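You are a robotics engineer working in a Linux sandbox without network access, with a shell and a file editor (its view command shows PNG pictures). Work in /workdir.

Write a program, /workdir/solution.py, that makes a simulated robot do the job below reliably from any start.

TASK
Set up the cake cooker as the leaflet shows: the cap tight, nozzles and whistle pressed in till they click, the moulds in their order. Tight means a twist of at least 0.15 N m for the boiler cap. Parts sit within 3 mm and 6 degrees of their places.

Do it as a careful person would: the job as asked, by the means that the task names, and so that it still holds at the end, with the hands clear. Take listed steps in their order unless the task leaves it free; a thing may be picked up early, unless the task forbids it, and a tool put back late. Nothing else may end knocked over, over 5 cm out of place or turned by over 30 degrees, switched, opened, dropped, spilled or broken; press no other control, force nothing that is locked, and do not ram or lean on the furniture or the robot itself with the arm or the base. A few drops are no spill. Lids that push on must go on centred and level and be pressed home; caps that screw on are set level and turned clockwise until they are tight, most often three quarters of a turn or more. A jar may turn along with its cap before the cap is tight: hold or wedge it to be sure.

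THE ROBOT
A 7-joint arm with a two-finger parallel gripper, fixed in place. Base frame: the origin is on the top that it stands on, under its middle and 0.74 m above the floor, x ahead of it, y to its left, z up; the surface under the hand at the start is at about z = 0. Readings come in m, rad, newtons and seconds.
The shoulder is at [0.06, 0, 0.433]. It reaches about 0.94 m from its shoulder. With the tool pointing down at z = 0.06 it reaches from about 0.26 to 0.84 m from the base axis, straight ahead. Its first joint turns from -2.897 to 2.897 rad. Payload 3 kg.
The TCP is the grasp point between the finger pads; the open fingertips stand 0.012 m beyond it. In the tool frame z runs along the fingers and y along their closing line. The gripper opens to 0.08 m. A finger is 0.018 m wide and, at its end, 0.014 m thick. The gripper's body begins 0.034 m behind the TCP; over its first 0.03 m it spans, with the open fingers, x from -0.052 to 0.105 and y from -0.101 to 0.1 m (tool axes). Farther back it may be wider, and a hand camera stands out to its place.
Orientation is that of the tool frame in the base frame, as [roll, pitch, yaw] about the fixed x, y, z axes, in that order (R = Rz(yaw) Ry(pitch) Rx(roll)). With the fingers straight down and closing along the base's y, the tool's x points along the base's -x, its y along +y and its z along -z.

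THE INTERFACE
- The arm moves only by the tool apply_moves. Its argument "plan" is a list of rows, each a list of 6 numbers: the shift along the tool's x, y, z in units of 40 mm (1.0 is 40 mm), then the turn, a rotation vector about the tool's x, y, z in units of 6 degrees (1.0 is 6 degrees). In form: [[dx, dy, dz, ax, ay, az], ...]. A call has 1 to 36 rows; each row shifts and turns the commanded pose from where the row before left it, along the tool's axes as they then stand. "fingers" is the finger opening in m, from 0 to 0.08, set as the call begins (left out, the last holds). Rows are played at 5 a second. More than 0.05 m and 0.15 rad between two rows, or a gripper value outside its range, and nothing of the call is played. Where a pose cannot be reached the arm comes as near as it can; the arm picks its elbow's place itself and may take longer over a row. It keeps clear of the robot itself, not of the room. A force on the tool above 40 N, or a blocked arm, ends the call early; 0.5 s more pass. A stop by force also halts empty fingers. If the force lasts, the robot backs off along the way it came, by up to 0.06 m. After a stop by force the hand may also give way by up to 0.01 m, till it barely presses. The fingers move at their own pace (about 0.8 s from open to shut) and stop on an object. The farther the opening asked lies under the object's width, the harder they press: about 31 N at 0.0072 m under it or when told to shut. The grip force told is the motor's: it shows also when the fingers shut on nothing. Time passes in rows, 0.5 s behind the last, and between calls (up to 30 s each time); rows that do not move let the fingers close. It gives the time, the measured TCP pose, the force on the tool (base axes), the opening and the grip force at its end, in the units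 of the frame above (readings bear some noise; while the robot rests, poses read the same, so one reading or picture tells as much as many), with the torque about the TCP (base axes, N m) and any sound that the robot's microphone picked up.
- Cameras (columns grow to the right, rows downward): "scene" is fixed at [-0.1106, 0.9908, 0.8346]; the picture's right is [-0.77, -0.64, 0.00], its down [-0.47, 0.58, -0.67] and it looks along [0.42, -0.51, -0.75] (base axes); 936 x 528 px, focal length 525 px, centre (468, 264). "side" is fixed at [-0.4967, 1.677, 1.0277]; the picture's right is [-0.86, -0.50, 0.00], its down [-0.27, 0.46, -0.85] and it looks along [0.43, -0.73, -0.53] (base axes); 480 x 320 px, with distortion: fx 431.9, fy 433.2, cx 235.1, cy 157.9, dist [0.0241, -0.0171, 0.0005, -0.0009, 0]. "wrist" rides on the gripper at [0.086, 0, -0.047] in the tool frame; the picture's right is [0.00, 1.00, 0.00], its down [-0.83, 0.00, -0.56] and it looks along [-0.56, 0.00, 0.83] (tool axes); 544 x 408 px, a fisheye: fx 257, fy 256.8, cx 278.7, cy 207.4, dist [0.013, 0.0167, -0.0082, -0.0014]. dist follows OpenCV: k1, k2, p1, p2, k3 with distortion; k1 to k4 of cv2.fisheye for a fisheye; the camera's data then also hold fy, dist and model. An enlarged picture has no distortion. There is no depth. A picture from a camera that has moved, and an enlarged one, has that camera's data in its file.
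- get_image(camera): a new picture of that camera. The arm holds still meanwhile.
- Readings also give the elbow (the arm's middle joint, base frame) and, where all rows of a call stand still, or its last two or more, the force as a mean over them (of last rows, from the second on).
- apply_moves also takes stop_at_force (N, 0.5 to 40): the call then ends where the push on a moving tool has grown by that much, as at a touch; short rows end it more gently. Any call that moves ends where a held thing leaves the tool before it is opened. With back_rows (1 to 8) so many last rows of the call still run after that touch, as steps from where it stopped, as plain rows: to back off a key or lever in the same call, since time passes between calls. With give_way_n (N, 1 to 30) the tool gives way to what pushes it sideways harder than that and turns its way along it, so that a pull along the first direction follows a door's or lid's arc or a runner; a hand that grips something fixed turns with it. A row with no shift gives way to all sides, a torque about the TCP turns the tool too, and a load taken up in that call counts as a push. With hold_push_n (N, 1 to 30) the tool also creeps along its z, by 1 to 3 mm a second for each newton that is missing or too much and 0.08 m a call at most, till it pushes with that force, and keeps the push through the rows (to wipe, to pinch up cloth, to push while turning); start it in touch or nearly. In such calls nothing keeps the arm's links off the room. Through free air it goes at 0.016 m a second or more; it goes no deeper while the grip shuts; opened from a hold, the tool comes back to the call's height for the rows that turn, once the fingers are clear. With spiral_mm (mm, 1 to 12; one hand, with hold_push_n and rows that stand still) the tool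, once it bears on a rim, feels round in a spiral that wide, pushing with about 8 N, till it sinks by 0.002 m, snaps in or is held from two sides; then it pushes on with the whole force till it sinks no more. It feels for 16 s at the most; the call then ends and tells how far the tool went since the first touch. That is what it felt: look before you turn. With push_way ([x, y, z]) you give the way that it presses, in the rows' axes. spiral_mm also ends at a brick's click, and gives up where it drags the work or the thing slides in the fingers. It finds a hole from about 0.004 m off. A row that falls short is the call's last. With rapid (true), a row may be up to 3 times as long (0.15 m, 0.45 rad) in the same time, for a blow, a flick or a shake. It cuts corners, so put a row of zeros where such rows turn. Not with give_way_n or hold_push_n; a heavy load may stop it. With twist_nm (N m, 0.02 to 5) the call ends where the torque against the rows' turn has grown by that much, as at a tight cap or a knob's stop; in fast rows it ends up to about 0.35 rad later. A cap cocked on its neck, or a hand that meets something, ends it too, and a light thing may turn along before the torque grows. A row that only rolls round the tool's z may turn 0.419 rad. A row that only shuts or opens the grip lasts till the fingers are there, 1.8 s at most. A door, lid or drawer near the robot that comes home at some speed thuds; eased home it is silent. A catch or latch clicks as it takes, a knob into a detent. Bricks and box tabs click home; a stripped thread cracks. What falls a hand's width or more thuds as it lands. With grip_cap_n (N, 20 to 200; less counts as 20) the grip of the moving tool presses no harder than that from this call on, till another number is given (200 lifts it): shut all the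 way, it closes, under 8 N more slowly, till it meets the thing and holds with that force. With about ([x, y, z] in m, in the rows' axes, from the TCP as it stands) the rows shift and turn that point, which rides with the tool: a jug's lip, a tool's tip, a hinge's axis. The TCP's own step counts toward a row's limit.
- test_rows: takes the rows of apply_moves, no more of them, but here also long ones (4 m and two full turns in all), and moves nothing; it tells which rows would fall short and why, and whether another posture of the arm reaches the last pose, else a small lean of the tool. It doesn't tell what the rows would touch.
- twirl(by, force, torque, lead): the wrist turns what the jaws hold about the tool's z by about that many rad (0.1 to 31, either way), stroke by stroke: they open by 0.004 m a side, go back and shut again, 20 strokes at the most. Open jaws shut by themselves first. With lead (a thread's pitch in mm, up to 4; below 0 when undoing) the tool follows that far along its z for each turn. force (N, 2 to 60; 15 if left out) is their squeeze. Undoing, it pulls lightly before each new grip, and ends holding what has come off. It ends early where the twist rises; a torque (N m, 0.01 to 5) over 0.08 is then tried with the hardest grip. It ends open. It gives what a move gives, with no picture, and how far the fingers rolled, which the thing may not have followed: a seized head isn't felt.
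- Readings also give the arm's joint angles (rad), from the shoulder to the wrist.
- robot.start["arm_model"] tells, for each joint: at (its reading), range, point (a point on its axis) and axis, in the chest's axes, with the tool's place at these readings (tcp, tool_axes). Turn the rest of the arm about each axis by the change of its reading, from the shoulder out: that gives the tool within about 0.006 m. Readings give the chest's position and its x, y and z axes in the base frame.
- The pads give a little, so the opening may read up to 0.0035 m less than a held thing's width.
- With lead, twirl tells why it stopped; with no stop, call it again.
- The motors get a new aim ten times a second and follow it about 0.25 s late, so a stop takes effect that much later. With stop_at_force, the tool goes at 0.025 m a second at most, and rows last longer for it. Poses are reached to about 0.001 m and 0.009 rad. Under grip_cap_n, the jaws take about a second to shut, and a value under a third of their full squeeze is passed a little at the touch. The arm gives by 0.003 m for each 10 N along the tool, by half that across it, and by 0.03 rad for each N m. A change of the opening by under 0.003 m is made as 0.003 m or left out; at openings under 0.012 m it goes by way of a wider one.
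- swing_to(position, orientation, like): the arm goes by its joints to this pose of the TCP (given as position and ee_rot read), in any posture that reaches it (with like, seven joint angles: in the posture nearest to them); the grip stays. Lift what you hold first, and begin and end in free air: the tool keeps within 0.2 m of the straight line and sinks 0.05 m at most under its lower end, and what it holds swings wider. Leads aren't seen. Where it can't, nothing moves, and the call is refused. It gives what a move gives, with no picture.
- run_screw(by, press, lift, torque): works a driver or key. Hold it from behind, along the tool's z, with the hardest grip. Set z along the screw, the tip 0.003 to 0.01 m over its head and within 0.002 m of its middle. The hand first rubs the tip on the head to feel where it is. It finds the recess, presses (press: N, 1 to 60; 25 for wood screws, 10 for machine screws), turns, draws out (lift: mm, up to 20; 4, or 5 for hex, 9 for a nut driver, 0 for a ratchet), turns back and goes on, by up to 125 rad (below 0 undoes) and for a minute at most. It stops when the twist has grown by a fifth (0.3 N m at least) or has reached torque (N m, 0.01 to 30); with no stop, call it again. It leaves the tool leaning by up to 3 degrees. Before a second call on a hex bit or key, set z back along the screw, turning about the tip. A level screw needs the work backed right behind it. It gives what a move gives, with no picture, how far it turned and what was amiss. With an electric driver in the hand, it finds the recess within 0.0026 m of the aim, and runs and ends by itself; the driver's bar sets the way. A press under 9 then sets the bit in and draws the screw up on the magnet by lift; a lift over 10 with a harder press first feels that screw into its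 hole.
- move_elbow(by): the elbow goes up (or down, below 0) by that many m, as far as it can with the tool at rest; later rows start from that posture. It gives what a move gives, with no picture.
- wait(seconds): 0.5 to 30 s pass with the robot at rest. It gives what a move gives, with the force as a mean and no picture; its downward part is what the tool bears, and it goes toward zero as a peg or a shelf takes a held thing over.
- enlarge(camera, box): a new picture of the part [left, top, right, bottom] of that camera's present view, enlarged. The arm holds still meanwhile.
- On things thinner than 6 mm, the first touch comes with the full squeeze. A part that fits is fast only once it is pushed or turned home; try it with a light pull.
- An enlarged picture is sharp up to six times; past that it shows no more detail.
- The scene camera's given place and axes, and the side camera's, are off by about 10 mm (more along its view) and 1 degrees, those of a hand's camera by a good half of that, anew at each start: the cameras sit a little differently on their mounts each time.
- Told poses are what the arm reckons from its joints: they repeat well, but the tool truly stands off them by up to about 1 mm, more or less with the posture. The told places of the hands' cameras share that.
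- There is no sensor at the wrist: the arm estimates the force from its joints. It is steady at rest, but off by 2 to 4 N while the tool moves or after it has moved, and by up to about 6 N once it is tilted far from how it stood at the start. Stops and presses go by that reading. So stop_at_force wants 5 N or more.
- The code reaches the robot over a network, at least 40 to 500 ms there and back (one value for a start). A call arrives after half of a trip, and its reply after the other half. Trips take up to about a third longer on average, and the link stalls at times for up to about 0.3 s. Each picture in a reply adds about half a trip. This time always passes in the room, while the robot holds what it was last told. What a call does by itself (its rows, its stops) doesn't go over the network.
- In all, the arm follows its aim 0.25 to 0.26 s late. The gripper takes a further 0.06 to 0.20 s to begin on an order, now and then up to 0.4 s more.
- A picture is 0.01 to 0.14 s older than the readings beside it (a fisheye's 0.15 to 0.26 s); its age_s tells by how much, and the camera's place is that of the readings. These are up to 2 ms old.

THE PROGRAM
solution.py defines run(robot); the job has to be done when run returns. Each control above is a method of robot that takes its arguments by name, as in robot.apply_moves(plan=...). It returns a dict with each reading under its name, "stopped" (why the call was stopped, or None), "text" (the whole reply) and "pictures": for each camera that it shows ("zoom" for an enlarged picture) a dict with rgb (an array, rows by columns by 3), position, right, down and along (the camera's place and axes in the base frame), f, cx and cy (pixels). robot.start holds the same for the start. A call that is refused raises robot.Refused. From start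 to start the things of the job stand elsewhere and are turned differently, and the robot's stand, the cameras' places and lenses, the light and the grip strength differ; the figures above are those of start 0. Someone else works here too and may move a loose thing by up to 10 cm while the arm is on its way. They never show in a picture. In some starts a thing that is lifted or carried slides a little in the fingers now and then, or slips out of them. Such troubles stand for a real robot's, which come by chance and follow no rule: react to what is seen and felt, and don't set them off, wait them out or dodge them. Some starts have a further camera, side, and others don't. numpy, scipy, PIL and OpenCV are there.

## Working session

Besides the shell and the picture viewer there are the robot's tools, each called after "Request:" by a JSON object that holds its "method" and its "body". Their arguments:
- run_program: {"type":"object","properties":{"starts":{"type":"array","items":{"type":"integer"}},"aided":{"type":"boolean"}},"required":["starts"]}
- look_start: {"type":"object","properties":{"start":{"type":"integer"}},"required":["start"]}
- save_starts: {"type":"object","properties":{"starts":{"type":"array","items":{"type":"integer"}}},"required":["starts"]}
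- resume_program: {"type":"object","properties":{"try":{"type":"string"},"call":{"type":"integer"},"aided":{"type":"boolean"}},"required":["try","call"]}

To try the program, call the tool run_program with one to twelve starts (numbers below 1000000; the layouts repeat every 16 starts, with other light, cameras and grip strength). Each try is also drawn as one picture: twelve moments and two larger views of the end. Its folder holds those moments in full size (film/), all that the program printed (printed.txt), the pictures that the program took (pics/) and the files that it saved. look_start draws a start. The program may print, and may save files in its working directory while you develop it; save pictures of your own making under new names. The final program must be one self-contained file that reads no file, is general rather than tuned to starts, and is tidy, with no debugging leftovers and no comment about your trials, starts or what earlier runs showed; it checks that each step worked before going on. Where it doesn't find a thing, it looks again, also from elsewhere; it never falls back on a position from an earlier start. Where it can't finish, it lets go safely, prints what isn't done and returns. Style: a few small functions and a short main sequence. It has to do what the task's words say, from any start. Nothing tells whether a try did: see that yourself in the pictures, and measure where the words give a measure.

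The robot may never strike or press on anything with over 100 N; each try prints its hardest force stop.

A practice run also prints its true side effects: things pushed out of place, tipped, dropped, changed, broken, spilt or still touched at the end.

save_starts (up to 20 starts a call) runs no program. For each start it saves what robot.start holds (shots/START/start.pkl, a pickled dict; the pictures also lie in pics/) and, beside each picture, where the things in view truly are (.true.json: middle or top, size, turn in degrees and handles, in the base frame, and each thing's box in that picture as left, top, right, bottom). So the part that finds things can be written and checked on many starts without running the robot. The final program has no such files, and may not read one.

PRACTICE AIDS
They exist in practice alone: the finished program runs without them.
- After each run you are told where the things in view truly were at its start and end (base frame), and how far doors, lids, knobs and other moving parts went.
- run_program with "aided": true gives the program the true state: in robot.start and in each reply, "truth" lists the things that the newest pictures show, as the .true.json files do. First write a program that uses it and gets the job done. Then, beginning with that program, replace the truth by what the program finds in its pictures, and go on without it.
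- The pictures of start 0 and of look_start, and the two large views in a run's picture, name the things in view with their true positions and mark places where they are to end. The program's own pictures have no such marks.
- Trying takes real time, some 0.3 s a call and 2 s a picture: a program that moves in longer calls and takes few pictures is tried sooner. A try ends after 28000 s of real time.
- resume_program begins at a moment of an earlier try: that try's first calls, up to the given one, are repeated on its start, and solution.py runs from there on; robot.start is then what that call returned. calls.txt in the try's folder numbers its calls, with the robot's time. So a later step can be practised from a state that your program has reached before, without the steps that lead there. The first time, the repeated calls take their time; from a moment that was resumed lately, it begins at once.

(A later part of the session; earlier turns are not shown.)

```bash
cd /workdir; cat src/c_vision.py src/d_search.py
```

```text
# ---------------------------------------------------------------- pictures

CAMERA = Pose([0.0855, 0, -0.0467], np.array([[0, 1, 0], [-0.8267, 0, -0.5626], [-0.5626, 0, 0.8267]]).T)
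AIM_DOUBT = 0.006


class Lens:
    """What is learnt about a camera: how it sits off its told place, and its colour cast."""

    def __init__(self):
        self.offset, self.gains = Pose(np.zeros(3), np.eye(3)), np.ones(3, np.float32)

    def balance(self, views):
        """Takes the least warm of the bright pixels for grey."""
        pixels = np.vstack([view.picture["rgb"][::4, ::4].reshape(-1, 3) for view in views]).astype(float)
        pixels = pixels[(pixels.min(1) > 60) & (pixels.max(1) < 250)]
        coolness = pixels[:, 2] / pixels[:, 0]
        low, high = np.percentile(coolness, [85, 97])
        grey = pixels[(coolness >= low) & (coolness <= high)].mean(0)
        self.gains = (grey.mean() / grey).astype(np.float32)


class View:
    """A picture without distortion, with its camera and the gripper's opening (None: no hand in view)."""

    def __init__(self, picture, lens, opening=None):
        self.picture, self.lens, self.opening = picture, lens, opening
        axes = np.array([picture[name] for name in ("right", "down", "along")]).T
        self.told = Pose(picture["position"], Rotation.from_matrix(axes).as_matrix())
        self.f, self.centre = picture["f"], np.array([picture["cx"], picture["cy"]]) - 0.5
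        self.size = np.array(picture["rgb"].shape[1::-1])
        self.smooth = cv2.GaussianBlur(picture["rgb"].astype(np.float32), (0, 0), 0.8)
        self.slants = functools.cache(self.slants)

    @property
    def pose(self):
        return self.told @ self.lens.offset

    @property
    def eye(self):
        return self.pose.p

    def project(self, points):
        q = self.pose.into(points)
        return self.f * q[..., :2] / np.maximum(q[..., 2:], 1e-3) + self.centre

    def rays(self, pixels):
        flat = (pixels - self.centre) / self.f
        return unit(np.concatenate([flat, np.ones_like(flat[..., :1])], -1)) @ self.pose.R.T

    def pixels_per_mm(self, point):
        return self.f * MM / max(self.pose.into(point)[2], 0.02)

    def inside(self, pixels):
        return ((pixels > 3) & (pixels < self.size - 4)).all(-1)

    def shows(self, points, others=()):
        """Which points are in the picture and behind neither the hand nor one of the others."""
        shown = self.inside(self.project(points))
        if self.opening is not None:
            tool = self.told @ CAMERA.inverse()
            for box in [HAND_BODY, *finger_boxes(round(self.opening / MM))]:
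                shown &= ~box.hides(tool.into(points), tool.into(self.eye))
        for other in others:
            shown &= ~other.hides(points, self.eye)
        return shown

    def colours(self):
        """For each pixel, the bits of the colour names that it may go by."""
        balanced = self.smooth * self.lens.gains / 255
        balanced = np.where(self.smooth > 250, balanced.max(-1, keepdims=True), balanced)
        hue, sat, value = cv2.split(cv2.cvtColor(balanced, cv2.COLOR_RGB2HSV))
        hue = np.where(hue > 270, hue - 360, hue)
        light = value / np.percentile(value, 70)
        glare = (value > 0.9) & (hue > 43) & (hue < 70) & (sat > 0.1)
        tint = sat * value ** 2
        table_tint = np.percentile(np.r_[tint[(hue > 22) & (hue < 62) & (sat > 0.15)], 1], 35)
        rules = {RED: (hue > -10) & (hue < 15) & (sat > 0.38),
                 GREEN: (hue > 66) & (hue < 160) & (sat > 0.15),
                 PINK: (hue > -60) & (hue < 2) & (sat > 0.12),
                 YELLOW: (hue > 39) & (hue < 68) & (sat > 0.42) | glare & (hue > 46),
                 BRASS: (hue > 30) & (hue < 68) & (sat > 0.6),
                 GLARE: glare,
                 WOOD: (hue > 20) & (hue < 52) & (sat > 0.2),
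                 BROWN: (hue > 0) & ((hue < 34) & (sat > 0.45) & (light < 0.75)
                                     | (hue < 24) & (sat > 0.2) & (light < 1)),
                 DARK: (light < 0.5) & ((sat < 0.55) | (light < 0.25)),
                 GREY: (sat < 0.2) & (light > 0.3),
                 ORANGE: (hue > 10) & (hue < 30) & (sat > 0.45),
                 PINE: (hue > 30) & (hue < 62) & (tint > 1.65 * table_tint) | glare}
        return sum(mask.astype(np.int16) * np.int16(bit) for bit, mask in rules.items())

    def shades(self):
        """The picture as its edges are sought in it: tints, which shadows don't change, count for more than light."""
        logs = np.log(self.smooth + 20)
        return 0.85 * self.smooth + 180 * (logs - logs.mean(-1, keepdims=True))

    def slants(self, blur):
        """The direction of edges, as cosine and sine of twice its angle; zero where there is no edge."""
        gx, gy = (cv2.Sobel(self.shades, cv2.CV_32F, *order, scale=1 / 8) for order in ((1, 0), (0, 1)))
        xx, yy, xy = ((a * b).sum(-1) for a, b in ((gx, gx), (gy, gy), (gx, gy)))
        slant = np.dstack([yy - xx, -2 * xy]) / (xx + yy + 36)[..., None]
        return cv2.GaussianBlur(slant, (0, 0), blur) * np.float32(blur ** 0.5)


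def sample(image, pixels, how=cv2.INTER_LINEAR):
    """The image's values at an array of pixels; zero outside."""
    flat = pixels.reshape(-1, 2).astype(np.float32)
    padded = np.pad(flat, ((0, 1024 - len(flat) % 1024), (0, 0))).reshape(-1, 1024, 2)
    values = cv2.remap(image, padded, None, how).reshape(-1, *image.shape[2:])
    return values[:len(flat)].reshape(pixels.shape[:-1] + image.shape[2:])


def edge_agreement(view, pixels, ways, blur):
    """How well the picture's edges run along the given ways at the given pixels."""
    cosine, sine = np.moveaxis(sample(view.slants(blur), pixels), -1, 0)
    x, y = ways[..., 0], ways[..., 1]
    return (cosine * (x * x - y * y) + sine * 2 * x * y) / (x * x + y * y + 1e-12)


def is_among(bits, colours):
    """Whether pixels have one of the colours; ~colours asks that they have none of them."""
    return np.where(colours > 0, bits & colours > 0, bits & ~colours == 0)


def has_colour(view, pixels, colours):
    return is_among(sample(view.colours, pixels, cv2.INTER_NEAREST), colours)


# ---------------------------------------------------------------- fitting a model to pictures

def ticks(reach, step):
    return np.arange(-round(reach / step), round(reach / step) + 1) * step


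def square_grid(reach, step):
    return np.stack(np.meshgrid(ticks(reach, step), ticks(reach, step)), -1).reshape(-1, 2)


def sketch(thing, view, others):
    """The outline that shows in view: its points, their pixels, its directions there, and the share shown."""
    points, ways = thing.outline(view.eye)
    shown = view.shows(points, others)
    pixels = view.project(points[shown])
    return points[shown], pixels, unit(view.project(points[shown] + 1e-4 * ways[shown]) - pixels), shown.mean()


def best_shift(view, pixels, ways, reach):
    """The shifts (pixels) that slide, turn and stretch a whole outline onto the picture's edges."""
    blur, every = (1 if reach < 6 else 2 if reach < 12 else 4 if reach < 36 else 8), len(pixels) // 150 + 1
    spokes = pixels - pixels.mean(0)
    radius = np.linalg.norm(spokes, axis=1).mean()
    warps = np.array([(spin * spokes[:, ::-1] * [1, -1] + stretch * spokes) / radius
                      for spin in ticks(min(reach / 2, 0.08 * radius), blur)
                      for stretch in ticks(min(reach / 4, 0.04 * radius), blur)])
    slides = square_grid(reach, blur)
    trials = (pixels + warps)[:, None, ::every] + slides[:, None]
    score = edge_agreement(view, trials, ways[::every], blur).mean(-1) - 0.03 * np.sum((slides / reach) ** 2, 1)
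    warp, slide = np.unravel_index(np.argmax(score), score.shape)
    return warps[warp] + slides[slide]


def match_edges(view, pixels, ways, reach):
    """Looks across each model edge for the picture's edge: its offset in pixels and its weight."""
    steps = np.arange(-np.ceil(reach) - 1.5, np.ceil(reach) + 1.6, 0.5)
    line = pixels[:, None] + (ways[:, ::-1] * [1, -1])[:, None] * steps[:, None]
    shades = sum(sample(view.shades, line + shift * ways[:, None]) for shift in (-1, 0, 1)) / 3
    slope, steps = np.linalg.norm(shades[:, 2:] - shades[:, :-2], axis=-1), steps[2:-2]
    before, here, after = slope[:, :-2], slope[:, 1:-1], slope[:, 2:]
    aligned = edge_agreement(view, line[:, 2:-2], ways[:, None], 0.5) > 0.08
    strength = np.where((here >= before) & (here > after) & aligned, here / (here + 12), 0)
    best = np.argmax(strength * np.exp(-(steps / reach) ** 2), 1)
    a, b, c, weight = (np.take_along_axis(v, best[:, None], 1)[:, 0] for v in (before, here, after, strength))
    return np.where(weight > 0, steps[best] + 0.25 * (a - c) / np.minimum(a - 2 * b + c, -1e-6), 0), weight


def edge_equations(thing, view, others, reach_mm):
    """Linear equations, in mm, for the shift and the turn about its middle that bring thing onto the picture."""
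    points, pixels, ways, share = sketch(thing, view, others)
    if share < 0.25 and len(points) < 80:
        return np.zeros((0, 6)), np.zeros(0)
    scale, normals, shift = view.pixels_per_mm(thing.middle), ways[:, ::-1] * [1, -1], np.zeros(2)
    if reach_mm > 3:
        shift, reach_mm = best_shift(view, pixels, ways, reach_mm * scale), 1.5 + reach_mm / 5
    reach = np.clip(reach_mm * scale, 1.5, 30)
    offset, weight = match_edges(view, pixels + shift, ways, reach)
    slope = np.stack([np.sum((view.project(points + 1e-5 * e) - pixels) * normals, -1) for e in np.eye(3)], -1) * 100
    rows = np.hstack([slope, np.cross((points - thing.middle) / MM, slope)])
    weight = weight / (1 + (2.5 * offset / reach) ** 2) / max(1.0, 0.15 * scale)
    return rows * weight[:, None], (offset + np.sum(normals * shift, 1)) * weight


def nudged(thing, step):
    spin = turn(step[3:])
    return thing.at(Pose(thing.middle + spin @ (thing.pose.p - thing.middle) + step[:3] * MM, spin @ thing.pose.R))


RESTING = (20, 20, 5, 0.3, 0.3, 0.5)
LEVEL = (20, 20, 5, 1e-5, 1e-5, 0.5)
HELD = (3, 3, 3, 0.1, 0.1, 0.5)
ON_TABLE = (20, 20, 1e-3, 1e-5, 1e-5, 0.5)


def fit(thing, views, others, slack, reaches=(6, 3, 2, 1.5, 1, 0.7, 0.7)):
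    """Moves thing till its outline lies on the pictures' edges; slack is how far (mm, rad) it may be off."""
    prior, moved = np.diag(1 / np.array(slack, float)), np.zeros(6)
    for reach in reaches:
        rows, offsets = zip(*(edge_equations(thing, view, others, reach) for view in views), (prior, -prior @ moved))
        step = np.linalg.lstsq(np.vstack(rows), np.concatenate(offsets), rcond=None)[0]
        thing, moved = nudged(thing, step), moved + step
    return thing


def aligning_shift(view, pixels, ways):
    """The slight shift (pixels) of an outline that makes up for the doubt about where the camera points."""
    reach = AIM_DOUBT * view.f
    offset, weight = match_edges(view, pixels, ways, reach)
    rows = ways[:, ::-1] * [1, -1] * weight[:, None]
    return np.linalg.solve(rows.T @ rows + 0.3 * np.eye(2), rows.T @ (offset * weight)).clip(-reach, reach)


def likeness(thing, view, others=()):
    """How well a picture bears thing out (0 to 1), and the share of thing that it can show."""
    _, pixels, ways, share = sketch(thing, view, others)
    if len(pixels) < 12:
        return 0.0, 0.0
    near = max(1.0, 0.4 * view.pixels_per_mm(thing.middle))
    shift = aligning_shift(view, pixels, ways)
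    pixels = pixels + shift
    offset, weight = match_edges(view, pixels, ways, 1.5 * near)
    spots, colours = thing.shape.patches(thing.pose.into(view.eye))
    spots = thing.pose.out(spots)
    seen = view.shows(spots, others)
    painted = (has_colour(view, view.project(spots[seen]) + shift, colours[seen]).sum() + 0.5) / (seen.sum() + 1)
    return np.mean(np.minimum(2.5 * weight, 1) * (np.abs(offset) < near)) * (0.3 + 0.7 * painted), share


def belief(thing, views, others=(), caution=0.05):
    """The likeness over all the pictures that show thing; caution counts as so many pictures against it."""
    scores, shares = np.array([likeness(thing, view, others) for view in views]).T
    weights = shares ** 2
    return scores @ weights / (weights.sum() + caution)


def calibrate(things, views, reaches):
    """Finds how the hand camera sits on its mount, from things that it saw from several sides."""
    lens = views[0].lens
    mount_prior = np.diag(1 / np.array([5, 5, 12, 0.012, 0.012, 0.012]))
    thing_prior = np.diag(1 / np.array([20, 20, 0.03, 1e-5, 1e-5, 0.5]))
    count = len(things) + 1
    for reach in reaches:
        blocks = [np.kron(np.eye(count)[i], thing_prior if i else mount_prior) for i in range(count)]
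        offsets = [-mount_prior @ np.r_[lens.offset.p / MM, Rotation.from_matrix(lens.offset.R).as_rotvec()]]
        offsets += [thing_prior[:, 2] * -thing.pose.p[2] / MM for thing in things]
        for (i, thing), view in itertools.product(enumerate(things, 1), views):
            rows, offset = edge_equations(thing, view, [t for t in things if t is not thing], reach)
            about_eye = rows[:, 3:] + np.cross((thing.middle - view.eye) / MM, rows[:, :3])
            by_mount = -np.hstack([rows[:, :3] @ view.pose.R, about_eye @ view.pose.R])
            blocks.append(np.kron(np.eye(count)[0], by_mount) + np.kron(np.eye(count)[i], rows))
            offsets.append(offset)
        step = np.linalg.lstsq(np.vstack(blocks), np.concatenate(offsets), rcond=None)[0].reshape(-1, 6)
        lens.offset = lens.offset @ Pose(step[0, :3] * MM, turn(step[0, 3:]))
        things = [nudged(thing, s) for thing, s in zip(things, step[1:])]
    return things


# ---------------------------------------------------------------- searching the table

MAP_CORNER, MAP_SIZE = np.array([-0.3, -1.0]), np.array([1.4, 2.0])
SURE = 0.58


def votes(views, height, colours, cell, ignored=()):
    """A map of a level plane: 1 where all pictures show one of the colours, -1 where none does."""
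    shape = tuple((MAP_SIZE / cell).astype(int))
    total, count = np.zeros(shape[::-1], np.float32), np.full(shape[::-1], 0.5, np.float32)
    for view in views:
        camera = np.array([[view.f, 0, view.centre[0]], [0, view.f, view.centre[1]], [0, 0, 1]]) @ view.pose.R.T
        plane = np.column_stack([[cell, 0, 0], [0, cell, 0], np.r_[MAP_CORNER, height] - view.eye])
        vote = np.where(is_among(view.colours, colours), np.float32(1), np.float32(-1))
        for points in ignored:
            if view.pose.into(points)[:, 2].min() > 0.03:
                cv2.fillConvexPoly(vote, cv2.convexHull(view.project(points).astype(np.int32)), -0.3)
        vote = cv2.warpPerspective(vote, camera @ plane, shape, flags=cv2.WARP_INVERSE_MAP | cv2.INTER_NEAREST)
        total += vote
        count += vote != 0
    return total / count


def peaks(score, cell, count):
    """The places of the highest peaks of a map, with their heights."""
    rows, columns = np.nonzero(score >= cv2.dilate(score, np.ones((11, 11))))
    best = np.argsort(-score[rows, columns])[:count]
    return [(score[r, c], np.r_[MAP_CORNER + cell * np.array([c, r]), 0]) for r, c in zip(rows[best], columns[best])]


def find_furnishing(kind, views, others=()):
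    """Finds one of the large things that stand on the table by its colours, then by its outline."""
    shape, cell = FURNISHINGS[kind], 8 * MM
    spots, colours = shape.patches(None)
    vote = functools.cache(lambda z, c: cv2.GaussianBlur(votes(views, z, c, cell), (0, 0), 1))
    guesses = []
    for yaw in np.radians(np.arange(0, 360, 5)):
        score = 0
        for (x, y, z), colour in zip(spots @ turn(yaw * UP).T, colours):
            layer = vote(round(z, 3), colour)
            score = score + cv2.warpAffine(layer, np.array([[1, 0, -x / cell], [0, 1, -y / cell]]), layer.shape[::-1])
        guesses += [(height, Pose(place, turn(yaw * UP))) for height, place in peaks(score, cell, 2)]
    poses = []
    for _, pose in sorted(guesses, key=lambda guess: -guess[0]):
        if all(np.linalg.norm(pose.p - p.p) > 0.04 or angle_between(pose.R[:, 0], p.R[:, 0]) > 20 for p in poses):
            poses.append(pose)
    fitted = [fit(Thing(kind, shape, pose), views, others, ON_TABLE, (20, 10, 5, 3, 2)) for pose in poses[:5]]
    return max(fitted, key=lambda thing: belief(thing, views, others))


def floor_under(point, things):
    """The height of the table, board, tray or boiler under a point."""
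    slabs = [(thing.pose.into(point), thing.shape.members[0].shape) for thing in things
             if thing.kind in ("boiler", "board", "tray")]
    return max([0.0] + [slab.high[2] for local, slab in slabs if (np.abs(local[:2]) < slab.high[:2]).all()])


def resting(kind, place, tilt, yaw):
    """A part that rests at a tilt, with its telling colour over place."""
    shape, axes = SHAPES[kind], turn(yaw * UP) @ turn([0, np.radians(tilt), 0])
    mark = axes[:, 2] * MARKS[kind][2 if tilt else 1] * MM
    depth = (shape.profile @ [-np.sin(np.radians(tilt)), np.cos(np.radians(tilt))]).min()
    return Thing(kind, shape, Pose(place - [mark[0], mark[1], depth], axes))


def spots_of_colour(kind, tilt, views, known, count):
    """Places on the table, or on the boiler, over which the pictures show a blot of the part's colour."""
    cell, mark = 3 * MM, UP * MARKS[kind][2 if tilt else 1] * MM
    size, height = SHAPES[kind].radius / cell, resting(kind, np.zeros(3), tilt, 0).pose.out(mark)[2]
    ignored, spots = [thing.skin(0.01) for thing in known if thing.kind in SHAPES], []
    for colour, level in itertools.product(MARKS[kind][0], (5 * MM, BOILER_TOP * MM)):
        layer = votes(views, level + height, colour, cell, ignored)
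        blot = cv2.GaussianBlur(layer, (0, 0), 0.5 * size) - cv2.GaussianBlur(layer, (0, 0), 1.5 * size)
        for score, place in peaks(blot, cell, 60):
            place[2] = floor_under(place, known)
            free = all(thing.distance(place + height * UP) > 2 * MM for thing in known)
            if free and abs(place[2] - level) < 0.02 and place[:2] @ place[:2] < 0.9:
                spots.append((score, place))
    places = []
    for _, place in sorted(spots, key=lambda spot: -spot[0]):
        if all(np.linalg.norm(place - other) > 8 * MM for other in places):
            places.append(place)
    return places[:count]


def slide_onto_edges(thing, views, others):
    """Slides thing over the table to where its outline agrees best with the pictures; gives that agreement too."""
    shifts = np.pad(square_grid(12 * MM, 2 * MM), ((0, 0), (0, 1)))
    total, count = np.zeros(len(shifts)), 20
    for view in views:
        _, pixels, ways, _ = sketch(thing, view, others)
        slides = view.project(thing.middle + shifts) - view.project(thing.middle)
        blur = 1 if view.pixels_per_mm(thing.middle) < 1 else 2
        agreement = edge_agreement(view, pixels + slides[:, None], ways, blur).sum(1).reshape(13, 13)
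        total += (agreement + cv2.dilate(agreement, np.ones((3, 3)))).ravel() / 2
        count += len(pixels)
    return total.max() / count, thing.at(thing.pose.shifted(shifts[np.argmax(total)]))


def part_at(kind, place, tilt, views, known):
    """The best fit of a part that rests at about this place and tilt, and the belief in it."""
    views = [view for view in views if view.shows(place[None] + 0.02 * UP)[0]]
    views = sorted(views, key=lambda view: np.linalg.norm(view.eye - place))[:4]
    others = [thing for thing in known if thing.kind not in ("board", "tray")]
    steps = 1 if tilt % 180 == 0 else int(SHAPES[kind].reach / (2 * MM)) + 2
    floors = {floor_under(place + 0.012 * heading(bearing), known) for bearing in range(6)}
    guesses = [slide_onto_edges(resting(kind, np.r_[place[:2], floor], tilt, yaw), views[:3], others)
               for floor in floors for yaw in np.linspace(0, 2 * np.pi, steps, endpoint=False)]
    fitted = [fit(thing, views, others, RESTING if steps > 1 else LEVEL, (3, 3, 2, 1.5, 1))
              for score, thing in sorted(guesses, key=lambda guess: -guess[0])[:2] if score > 0.1]
    return [(belief(thing, views, others, 0.2), thing) for thing in fitted]


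def overlap(a, b):
    return min(a.distance(b.skin(6 * MM)).min(), b.distance(a.skin(6 * MM)).min()) < -3 * MM or (
        np.linalg.norm(a.middle - b.middle) < 12 * MM)


def lacking(wanted, parts):
    return list((collections.Counter(wanted) - collections.Counter(part.kind for part in parts)).elements())


def find_parts(wanted, views, known):
    """The likeliest loose parts of the wanted kinds (a list, with repeats), as (belief, part), the best first."""
    candidates, found = [], []
    for stages, least in (([0], SURE), ([0, 1], 0.3)):
        settled = [part for _, part in found]
        missing = lacking(wanted, settled)
        for kind, stage in itertools.product(dict.fromkeys(missing), stages):
            for tilt in MARKS[kind][3][stage]:
                for place in spots_of_colour(kind, tilt, views, known + settled, missing.count(kind) + 4):
                    fits = part_at(kind, place, tilt, views, known + settled)
                    candidates += [(score - 0.04 * stage, part) for score, part in fits]
        found = []
        for score, part in sorted(candidates, key=lambda candidate: -candidate[0]):
            chosen = [other for _, other in found]
            if score > least and part.kind in lacking(wanted, chosen):
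                if not any(overlap(part, other) for other in chosen + known if other.kind in SHAPES):
                    found.append((score, part))
    find_parts.candidates = candidates
    return found
```

```bash
cd /workdir; cat src/e_arm.py
```

```text
# ---------------------------------------------------------------- the arm

SHOULDER = np.array([0.06, 0, 0.433])
UPPER_ARM, FOREARM, ELBOW_KINK = 0.3266, 0.3928, 0.2116
DOWN = np.diag([-1.0, 1.0, -1.0])
MID_SPIN, FREE_AIR = -0.785, 0.4
STILL = [0.0] * 6


def polar(pose, spin_near=MID_SPIN):
    """A tool pose as the arm has it: bearing, radius, height, lean (two values) and the last joint's spin."""
    x, y, _ = pose.p - SHOULDER
    bearing = np.arctan2(y, x)
    axes = turn(-bearing * UP) @ pose.R
    lean = unit(np.cross(-UP, axes[:, 2])) * np.radians(angle_between(-UP, axes[:, 2]))
    level = turn(-lean) @ axes @ DOWN
    spin = spin_near + (np.pi - np.arctan2(level[1, 0], level[0, 0]) - spin_near) % (2 * np.pi) - np.pi
    return np.array([bearing, np.hypot(x, y), pose.p[2], lean[0], lean[1], spin])


def from_polar(bearing, radius, height, lean_x, lean_y, spin):
    place = SHOULDER * [1, 1, 0] + radius * heading(bearing) + height * UP
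    return Pose(place, turn(bearing * UP) @ turn([lean_x, lean_y, 0]) @ turn(-spin * UP) @ DOWN)


def rows_along(poses, step=0.045, sweep=0.14):
    """The rows that lead through the poses in straight lines."""
    rows = []
    for start, end in zip(poses, poses[1:]):
        change = start.inverse() @ end
        spin = Rotation.from_matrix(change.R).as_rotvec()
        count = int(max(np.linalg.norm(change.p) / step, np.linalg.norm(spin) / sweep)) + 1
        rows += [[*map(float, change.p @ turn(spin * i / count) / count / 0.04), *map(float, np.degrees(spin) / count / 6)]
                 for i in range(count)]
    return rows


def wrist_frame(pose):
    """The frame behind a tool pose in which the wrist lies: z as the tool's, x towards the shoulder."""
    behind = pose.p - WRIST_BACK * pose.axis
    return Pose(behind, frame_about(pose.axis, SHOULDER - behind))


def wrist_bend(wrist, axis):
    """How far the tool's axis is from the line of the forearm, on the side where the wrist doesn't flip over."""
    span, outward = np.linalg.norm(wrist), unit(wrist * [1, 1, 0])
    corner = np.arccos(np.clip((FOREARM ** 2 + span ** 2 - UPPER_ARM ** 2) / (2 * FOREARM * span), -1, 1))
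    forearm_pitch = np.arccos(-wrist[2] / span) - corner - ELBOW_KINK
    return forearm_pitch - np.arctan2(axis @ outward, -axis[2]) + 0.5 * abs(np.cross(outward, axis)[2])


def strain(pose):
    """How awkward a tool pose is for the arm: 0 when easy, infinite when out of the question."""
    (lean_x, lean_y, spin), behind = polar(pose)[3:], wrist_frame(pose).shifted(-SHOULDER)
    wrist = behind.out(WRIST_JOINT)
    shares = np.array([(0.34 - np.hypot(*behind.p[:2])) / 0.085, (np.linalg.norm(wrist) - 0.65) / 0.062,
                       (0.4 - wrist_bend(wrist, pose.axis)) / 0.4, (abs(spin - MID_SPIN) - 2.2) / 0.85,
                       np.hypot(lean_x, lean_y) / 1.15])
    return np.inf if shares.max() > 1 else 3 * np.sum(np.maximum(shares, 0) ** 3)


def viewpoint(target, distance, spin):
    """A tool pose from which the hand camera sees target, well above the fingers."""
    bearing, sight = polar(Pose(target, DOWN))[0], np.array([-0.33, 0, 0.944])
    axes = from_polar(bearing, 0, 0, 0, 0, np.radians(spin)).R
    place = polar(Pose(target - axes @ (distance * sight + CAMERA.p), axes))
    place[1] = np.clip(place[1], 0.36, 0.7)
    pose = from_polar(*place)
    for _ in range(3):
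        pose = Pose(pose.p, turn(np.cross(pose.R @ sight, unit(target - pose.out(CAMERA.p)))) @ pose.R)
    return pose


class Arm:
    """The robot's controls, with its latest readings."""

    def __init__(self, robot):
        self.robot, self.sounds = robot, ""
        self.note(robot.start)

    def note(self, reply):
        self.pose = Pose(reply["position"], Rotation.from_euler("xyz", reply["ee_rot"]).as_matrix())
        self.opening, self.joints, self.spin = reply["gripper_width"], reply["joint angles"], reply["joint angles"][6]
        self.sounds += str(reply.get("heard", ""))
        self.reply = reply

    def play(self, rows, **options):
        """Plays rows; tells whether a stop that was asked for has ended them."""
        for first in range(0, len(rows), 36):
            self.note(self.robot.apply_moves(plan=rows[first:first + 36], **options))
            log('play', len(rows), options, self.reply)
            stop = self.reply["stopped"] or next((key for key in self.reply if "out of reach" in key), None)
            if stop and "asked" not in stop:
                raise Trouble(stop)
            if stop:
                return True
        return False

    def move(self, *poses, step=0.045, **options):
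        self.play(rows_along([self.pose, *poses], step) + [STILL], **options)

    def settle(self, pose):
        """Goes to a pose nearby, and makes up for what the arm falls short."""
        for _ in range(3):
            self.play(rows_along([self.pose, pose], 0.015, 0.05) + [STILL] * 2)
            if np.linalg.norm(self.pose.p - pose.p) < 0.5 * MM:
                return

    def feel(self, *poses, force, step=5 * MM):
        """Goes slowly through the poses; tells whether a touch has stopped it."""
        return self.play(rows_along([self.pose, *poses], step), stop_at_force=force)

    def fingers(self, opening):
        self.play([STILL] * 3, fingers=float(np.clip(opening, 0, 0.08)))

    def reaches(self, poses):
        poses = poses[:-4:len(poses) // 32 + 1] + poses[-4:]
        try:
            return "would fall short" not in self.robot.test_rows(plan=rows_along([self.pose, *poses], 9, 9))
        except self.robot.Refused:
            return False

    def swing(self, pose):
        """Goes to a pose in free air by the joints, into the plainest posture."""
        bearing, *_, spin = polar(pose)
        try:
            self.note(self.robot.swing_to(position=pose.p.tolist(), like=[bearing, 0, 0, 2.2, 0, 0.8, spin],
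                                          orientation=Rotation.from_matrix(pose.R).as_euler("xyz").tolist()))
        except self.robot.Refused as refusal:
            raise Trouble(str(refusal)) from refusal

    def picture(self, point, radius):
        """An enlarged picture of the ball with that radius about point."""
        fisheye, spot = self.robot.start["pictures"]["wrist"], (self.pose @ CAMERA).into(point)
        size = np.array(fisheye["rgb"].shape[1::-1])
        half = fisheye["f"] * np.clip(radius / np.linalg.norm(spot), 0.18, 0.62)
        middle = [fisheye["cx"], fisheye["cy"]] + fisheye["f"] * np.arccos(unit(spot)[2]) * unit(spot[:2])
        middle = np.clip(middle, half, size - half)
        box = np.r_[middle - half, middle + half].astype(int).tolist()
        return self.robot.enlarge(camera="wrist", box=box)["pictures"]["zoom"]


# ---------------------------------------------------------------- keeping clear of things

FINGERTIP, HALF_FINGER, PLAY, WIDEST = 12 * MM, 9 * MM, 10 * MM, 80 * MM
STROKE_STEP = 10
AROUND = turn(np.radians(np.arange(0, 360, STROKE_STEP))[:, None] * UP)


@functools.cache
def hand_points(opening_mm):
    return np.vstack([box.skin(7 * MM) for box in HAND + finger_boxes(opening_mm)])


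class Terrain:
    """How high things stand at each place. What clears it also clears it when lifted straight up."""
    CELL = 2 * MM

    def __init__(self, things, spare=None):
        points = np.vstack([thing.skin(3 * MM) for thing in [ROBOT_STAND, *things]])
        if spare is not None:
            points = points[np.linalg.norm((points - spare)[:, :2], axis=1) > 22 * MM]
        self.top, self.widened = np.zeros((MAP_SIZE[::-1] / self.CELL).astype(int), np.float32), {}
        np.maximum.at(self.top.ravel(), self.cells(points).clip(0, self.top.size - 1), points[:, 2])

    def cells(self, points):
        columns, rows = ((points[:, :2] - MAP_CORNER) / self.CELL + 0.5).astype(int).T
        return rows * self.top.shape[1] + columns

    def heights(self, cells, margin):
        """The height of the highest thing within margin (mm) of each cell."""
        if margin not in self.widened:
            disc = cv2.getStructuringElement(cv2.MORPH_ELLIPSE, (margin + 1, margin + 1))
            self.widened[margin] = cv2.dilate(self.top, disc)
        return self.widened[margin].take(cells, mode="clip")

    def headroom(self, points, margin):
        """How high the points are, at the least, over all that stands within margin (mm) of their places."""
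        return (points[:, 2] - self.heights(self.cells(points), margin)).min()

    def wrist_room(self, pose):
        return self.headroom(wrist_frame(pose).out(WRIST_SPINE), 50) - WRIST_RADIUS

    def may_fit(self, pose, opening):
        """A quick test with a few of the hand's points."""
        return self.headroom(pose.out(hand_points(round(opening / MM))[::23]), 2) > 0

    def crowding(self, pose, opening):
        """How tight a squeeze it is for the hand: 0 with room to spare, infinite if it doesn't fit."""
        hand, room, cost = hand_points(round(opening / MM)), self.wrist_room(pose), np.inf
        if room < 6 * MM:
            return cost
        points, tips = pose.out(hand), hand[:, 2] > -10 * MM
        cells = self.cells(points)
        for margin, next_cost in ((2, 5), (4, 2), (6, 0.8), (10, 0.3), (14, 0)):
            if (points[:, 2] - self.heights(cells, margin) < np.where(tips, 1.5, margin) * MM).any():
                break
            cost = next_cost
        return cost + max(2 - room / (15 * MM), 0)

    def route(self, start, end, opening, held=None, spin=MID_SPIN):
        """Poses that lead up from start, across over all that stands in the way, and down to end.

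        A held part (in the tool's frame) is carried low, so that it can't fall far.
        """
        load = np.vstack([hand_points(round(opening / MM)), *([held.skin(7 * MM)] if held else [])])
        a, b = polar(start, spin), polar(end)
        way = np.linspace(a, b, int(np.abs((b - a) / [0.15, 0.07, 1, 0.3, 0.3, 0.5]).max()) + 2)
        needs = []
        for pose in (from_polar(*values) for values in np.linspace(a, b, 3 * len(way) - 2)):
            points = pose.out(load)
            room = min(self.headroom(points, 24), self.wrist_room(pose), points[:, 2].min() - (0.02 if held else 0.1))
            needs.append(pose.p[2] + 0.02 - room)
        needs = [max(needs[max(3 * i - 3, 0):3 * i + 4]) for i in range(len(way))]
        way[:, 2] = np.maximum(way[:, 2], [min(max(needs[:i + 1]), max(needs[i:])) for i in range(len(way))])
        return [from_polar(*values) for values in way] + [end]


# ---------------------------------------------------------------- choosing a grip

# How awkward a hold is, the tool's pose in the part's frame, and the fingers' opening before and in the grip.
Hold = collections.namedtuple("Hold", "cost grip opening width")

# How awkward a plan is, its tool poses for taking a part and giving it up, the part in the tool's frame,
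# the fingers' opening before and in the grip, and whether the part is only set aside.
Plan = collections.namedtuple("Plan", "cost take give held opening width aside")


@functools.cache
def top_holds(kind):
    """The ways to hold a part by its top, leaning about the closing line.

    A lean that lowers the camera costs more, as it spoils the view of the part's place.
    """
    (width, lowest), holds = np.array(TOPS[kind]) * MM, []
    for degrees, shallow in itertools.product((0, 10, 20, 30, 40, 50, 60, 75, 90), (0, 4 * MM, 9 * MM)):
        for lean in {np.radians(degrees), -np.radians(degrees)}:
            axes = turn([0, lean, 0]) @ DOWN
            height = lowest + (FINGERTIP - shallow) * np.cos(lean) + HALF_FINGER * abs(np.sin(lean))
            cost = lean ** 2 * (1 if lean > 0 else 3) + shallow / (4 * MM)
            holds.append(Hold(cost, Pose(height * UP - shallow * axes[:, 2], axes), width + PLAY, width))
    return holds


def hand_gap(kind, grip, opening):
    """How near the hand comes to a part."""
    return SHAPES[kind].distance(grip.out(hand_points(round(opening / MM)))).min()


@functools.cache
def waist_holds(kind):
    """The ways to hold a part by its waist, from any side; the less of the pads it covers, the higher the cost."""
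    width, (low, high), holds = WAISTS[kind][0] * MM, WAISTS[kind][1], []
    waist = np.linspace(low, high, 60)[:, None] * MM * UP
    for shallow, off_middle in itertools.product((0, 4, 7, 10), (0, -15, 15) if high - low > 50 else (0,)):
        for axes in turn(np.radians(np.arange(-180, 180, 7.5))[:, None] * [0, 1, 0]) @ DOWN:
            grip = Pose(waist.mean(0) + (off_middle * UP - shallow * axes[:, 2]) * MM, axes)
            across, _, along = grip.into(waist).T
            bite = np.minimum(HALF_FINGER - np.abs(across), FINGERTIP - along).max()
            if bite > 3.5 * MM and hand_gap(kind, grip, width + 3 * MM) > 0:
                holds.append(Hold(shallow / 4 + abs(off_middle) / 30, grip, width + PLAY, width))
    return holds


@functools.cache
def rough_holds(kind):
    """Holds for tight places: the hand may stand off the part's middle, or be rolled or skewed against it."""
    changes = [(0, Pose(0 * UP, np.eye(3)))]
    for side in (-1, 1):
        changes += [(2 + mm / 10, Pose([0, side * mm * MM, 0], np.eye(3))) for mm in (10, 20)]
        changes += [(2 + tilt / 8, Pose(0 * UP, turn([side * np.radians(tilt), 0, 0]))) for tilt in (8, 16, 28)]
        changes += [(2 + skew / 25, Pose(0 * UP, turn(side * np.radians(skew) * UP))) for skew in (20, 40, 65, 90)]
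    skin, holds = SHAPES[kind].skin(2 * MM), []
    for hold, (roughness, change) in itertools.product(top_holds(kind) + waist_holds(kind)[::2], changes):
        grip = hold.grip @ change
        across, between, along = grip.into(skin).T
        swept, pinched = (between[(np.abs(across) < HALF_FINGER) & (along < FINGERTIP + depth * MM)] for depth in (1, -3.5))
        if len(pinched) and np.ptp(pinched) > max(np.ptp(swept) - 5 * MM, 0.8 * hold.width):
            opening = 2 * np.abs(swept).max() + PLAY
            if opening <= WIDEST and hand_gap(kind, grip, opening) > 2 * MM:
                holds.append(Hold(hold.cost + roughness, grip, opening, np.ptp(pinched)))
    return sorted(holds, key=lambda hold: hold.cost)


def backed_off(pose):
    """The pose from which the fingers slide over a part: as nearly above as their closing line allows."""
    return pose.shifted(0.025 * unit(UP - pose.R[2, 1] * pose.R[:, 1]))


def hand_poses(poses, grip, terrain, opening):
    """The tool poses that have this grip on a part at one of the poses, as (cost, pose), the best first."""
    options = []
    for pose in poses:
        axes = frame_about(pose.axis, UP) @ AROUND
        for tool in map(Pose, pose.p + axes @ grip.p, axes @ grip.R):
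            askew = abs(tool.R[2, 1])
            if askew < 0.8 and tool.axis[2] < -0.4 and terrain.may_fit(tool, opening):
                cost = strain(tool) + 3 * askew ** 2
                for stop in [tool, backed_off(tool)][:2 if askew > 0.05 else 1]:
                    cost += terrain.crowding(stop, opening) if cost < np.inf else 0
                options.append((cost, tool))
    return sorted((option for option in options if option[0] < np.inf), key=lambda option: option[0])


def leeway(pose):
    """Poses about pose that the arm has to reach as well, to have room for corrections."""
    return [Pose(pose.p, pose.R @ turn(spin * UP)) for spin in (0.15, -0.15, 0)]


def transfers(part, goals, terrain, holds):
    """The easiest ways to bring part to one of the goals with one and the same of its holds."""
    plans = []
    for cost, grip, opening, width in holds(part.kind):
        limit = plans[-1].cost if len(plans) == 80 else np.inf
        takes = hand_poses([part.pose], grip, terrain, opening)[:4] if cost < limit else []
        takes = [(a, take) for a, take in takes if cost + a < limit and terrain.crowding(take, width) < np.inf]
        gives = hand_poses(goals, grip, terrain, opening)[:4] if takes else []
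        for (a, take), (b, give) in itertools.product(takes, gives):
            total = cost + a + b + 0.05 * abs(polar(take)[5] - polar(give)[5])
            plans.append(Plan(total, take, give, part.at(grip.inverse()), opening, width, holds is not top_holds))
        plans = sorted(plans, key=lambda plan: plan.cost)[:80]
    return plans


def plan_transfer(arm, part, goals, terrain, holds):
    """The easiest of the transfers that the arm reaches; None if there is none."""
    @functools.cache
    def way_to(take, opening):
        way = terrain.route(arm.pose, take, opening, spin=arm.spin) + leeway(take)
        return way if arm.reaches(way) else None

    for plan in transfers(part, goals, terrain, holds):
        way = way_to(plan.take, plan.opening)
        onward = terrain.route(plan.take, plan.give.shifted(0.03 * UP), plan.width, plan.held) + leeway(plan.give)
        if way and arm.reaches(way + onward):
            log('plan', part.kind, plan.aside, round(plan.cost, 2), polar(plan.take).round(2), polar(plan.give).round(2), round(plan.opening, 3), holds.__name__)
            return plan
    return None


def plan_direct(arm, part, goal, others):
    return plan_transfer(arm, part, [goal], Terrain(others, goal.p), top_holds)


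def roomy_places(things):
    """The two places on the tray and the board that are farthest from everything and handy for the arm."""
    grid = np.pad(square_grid(0.08, 0.02), ((0, 0), (0, 1)))
    places = np.vstack([thing.pose.out(grid + thing.shape.members[0].shape.high * UP)
                        for thing in things if thing.kind in ("board", "tray")])
    skins = np.vstack([thing.skin(0.01) for thing in things])
    raised = skins[skins[:, 2] > 12 * MM]
    room = np.linalg.norm(places[:, None, :2] - raised[:, :2], axis=-1).min(1).clip(0, 0.1)
    merit = room - 0.2 * np.abs(np.linalg.norm((places - SHOULDER)[:, :2], axis=1) - 0.5)
    best = places[np.argmax(merit)]
    return best, places[np.argmax(merit - (np.linalg.norm(places - best, axis=1) < 0.1))]


def plan_aside(arm, part, goal, others):
    """A way to set part down where there is room and it is handy for going on to goal.

    It is set down as nearly upright as can be; out of a tight place, it is moved just as it lies.
    """
    places, terrain, at_goal = roomy_places(others + [part]), Terrain(others), Terrain(others, goal.p)

    def onward_cost(rest):
        return min((plan.cost for plan in transfers(rest, [goal], at_goal, top_holds)), default=np.inf)

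    tilts = WAISTS[part.kind][2]
    options = [(waist_holds, tilt) for tilt in [tilt for tilt in tilts if tilt < part.tilt + 36] or tilts]
    for holds, tilt in options + [(rough_holds, part.tilt if part.tilt > 5 else tilts[0])]:
        yaws = np.random.permutation(8 if tilt else 1) * np.pi / 4
        rests = sorted((resting(part.kind, place, tilt, yaw) for yaw in yaws for place in places), key=onward_cost)
        poses = [rest.pose.shifted(1.5 * MM * UP) for rest in rests]
        for goals in filter(None, (poses[:4], poses[4:])):
            if plan := plan_transfer(arm, part, goals, terrain, holds):
                return plan
    return None


def plan_stroke(arm, cap, others):
    """The tool poses of the easiest clockwise quarter turn of the cap."""
    terrain, strokes, count = Terrain(others, cap.p), [], 90 // STROKE_STEP + 1
    for cost, grip, opening, _ in top_holds("cap"):
        ring = [Pose(cap.p - THREAD_LENGTH * UP, around) @ grip for around in AROUND[::-1]]
        costs = [strain(tool) + terrain.crowding(tool, opening) for tool in ring]
        strokes += [(cost + max((costs * 2)[first:first + count]), (ring * 2)[first:first + count])
                    for first in range(len(ring))]
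    for cost, stroke in sorted(strokes, key=lambda option: option[0])[:90]:
        way = terrain.route(arm.pose, stroke[0], CAP_WIDTH + PLAY, spin=arm.spin)
        if cost < np.inf and arm.reaches(way + stroke):
            log('stroke', round(cost, 2), polar(stroke[0]).round(2), polar(stroke[-1]).round(2))
            return [pose.shifted(THREAD_LENGTH * UP) for pose in stroke]
    raise Trouble("there is no room for turning the cap")
```

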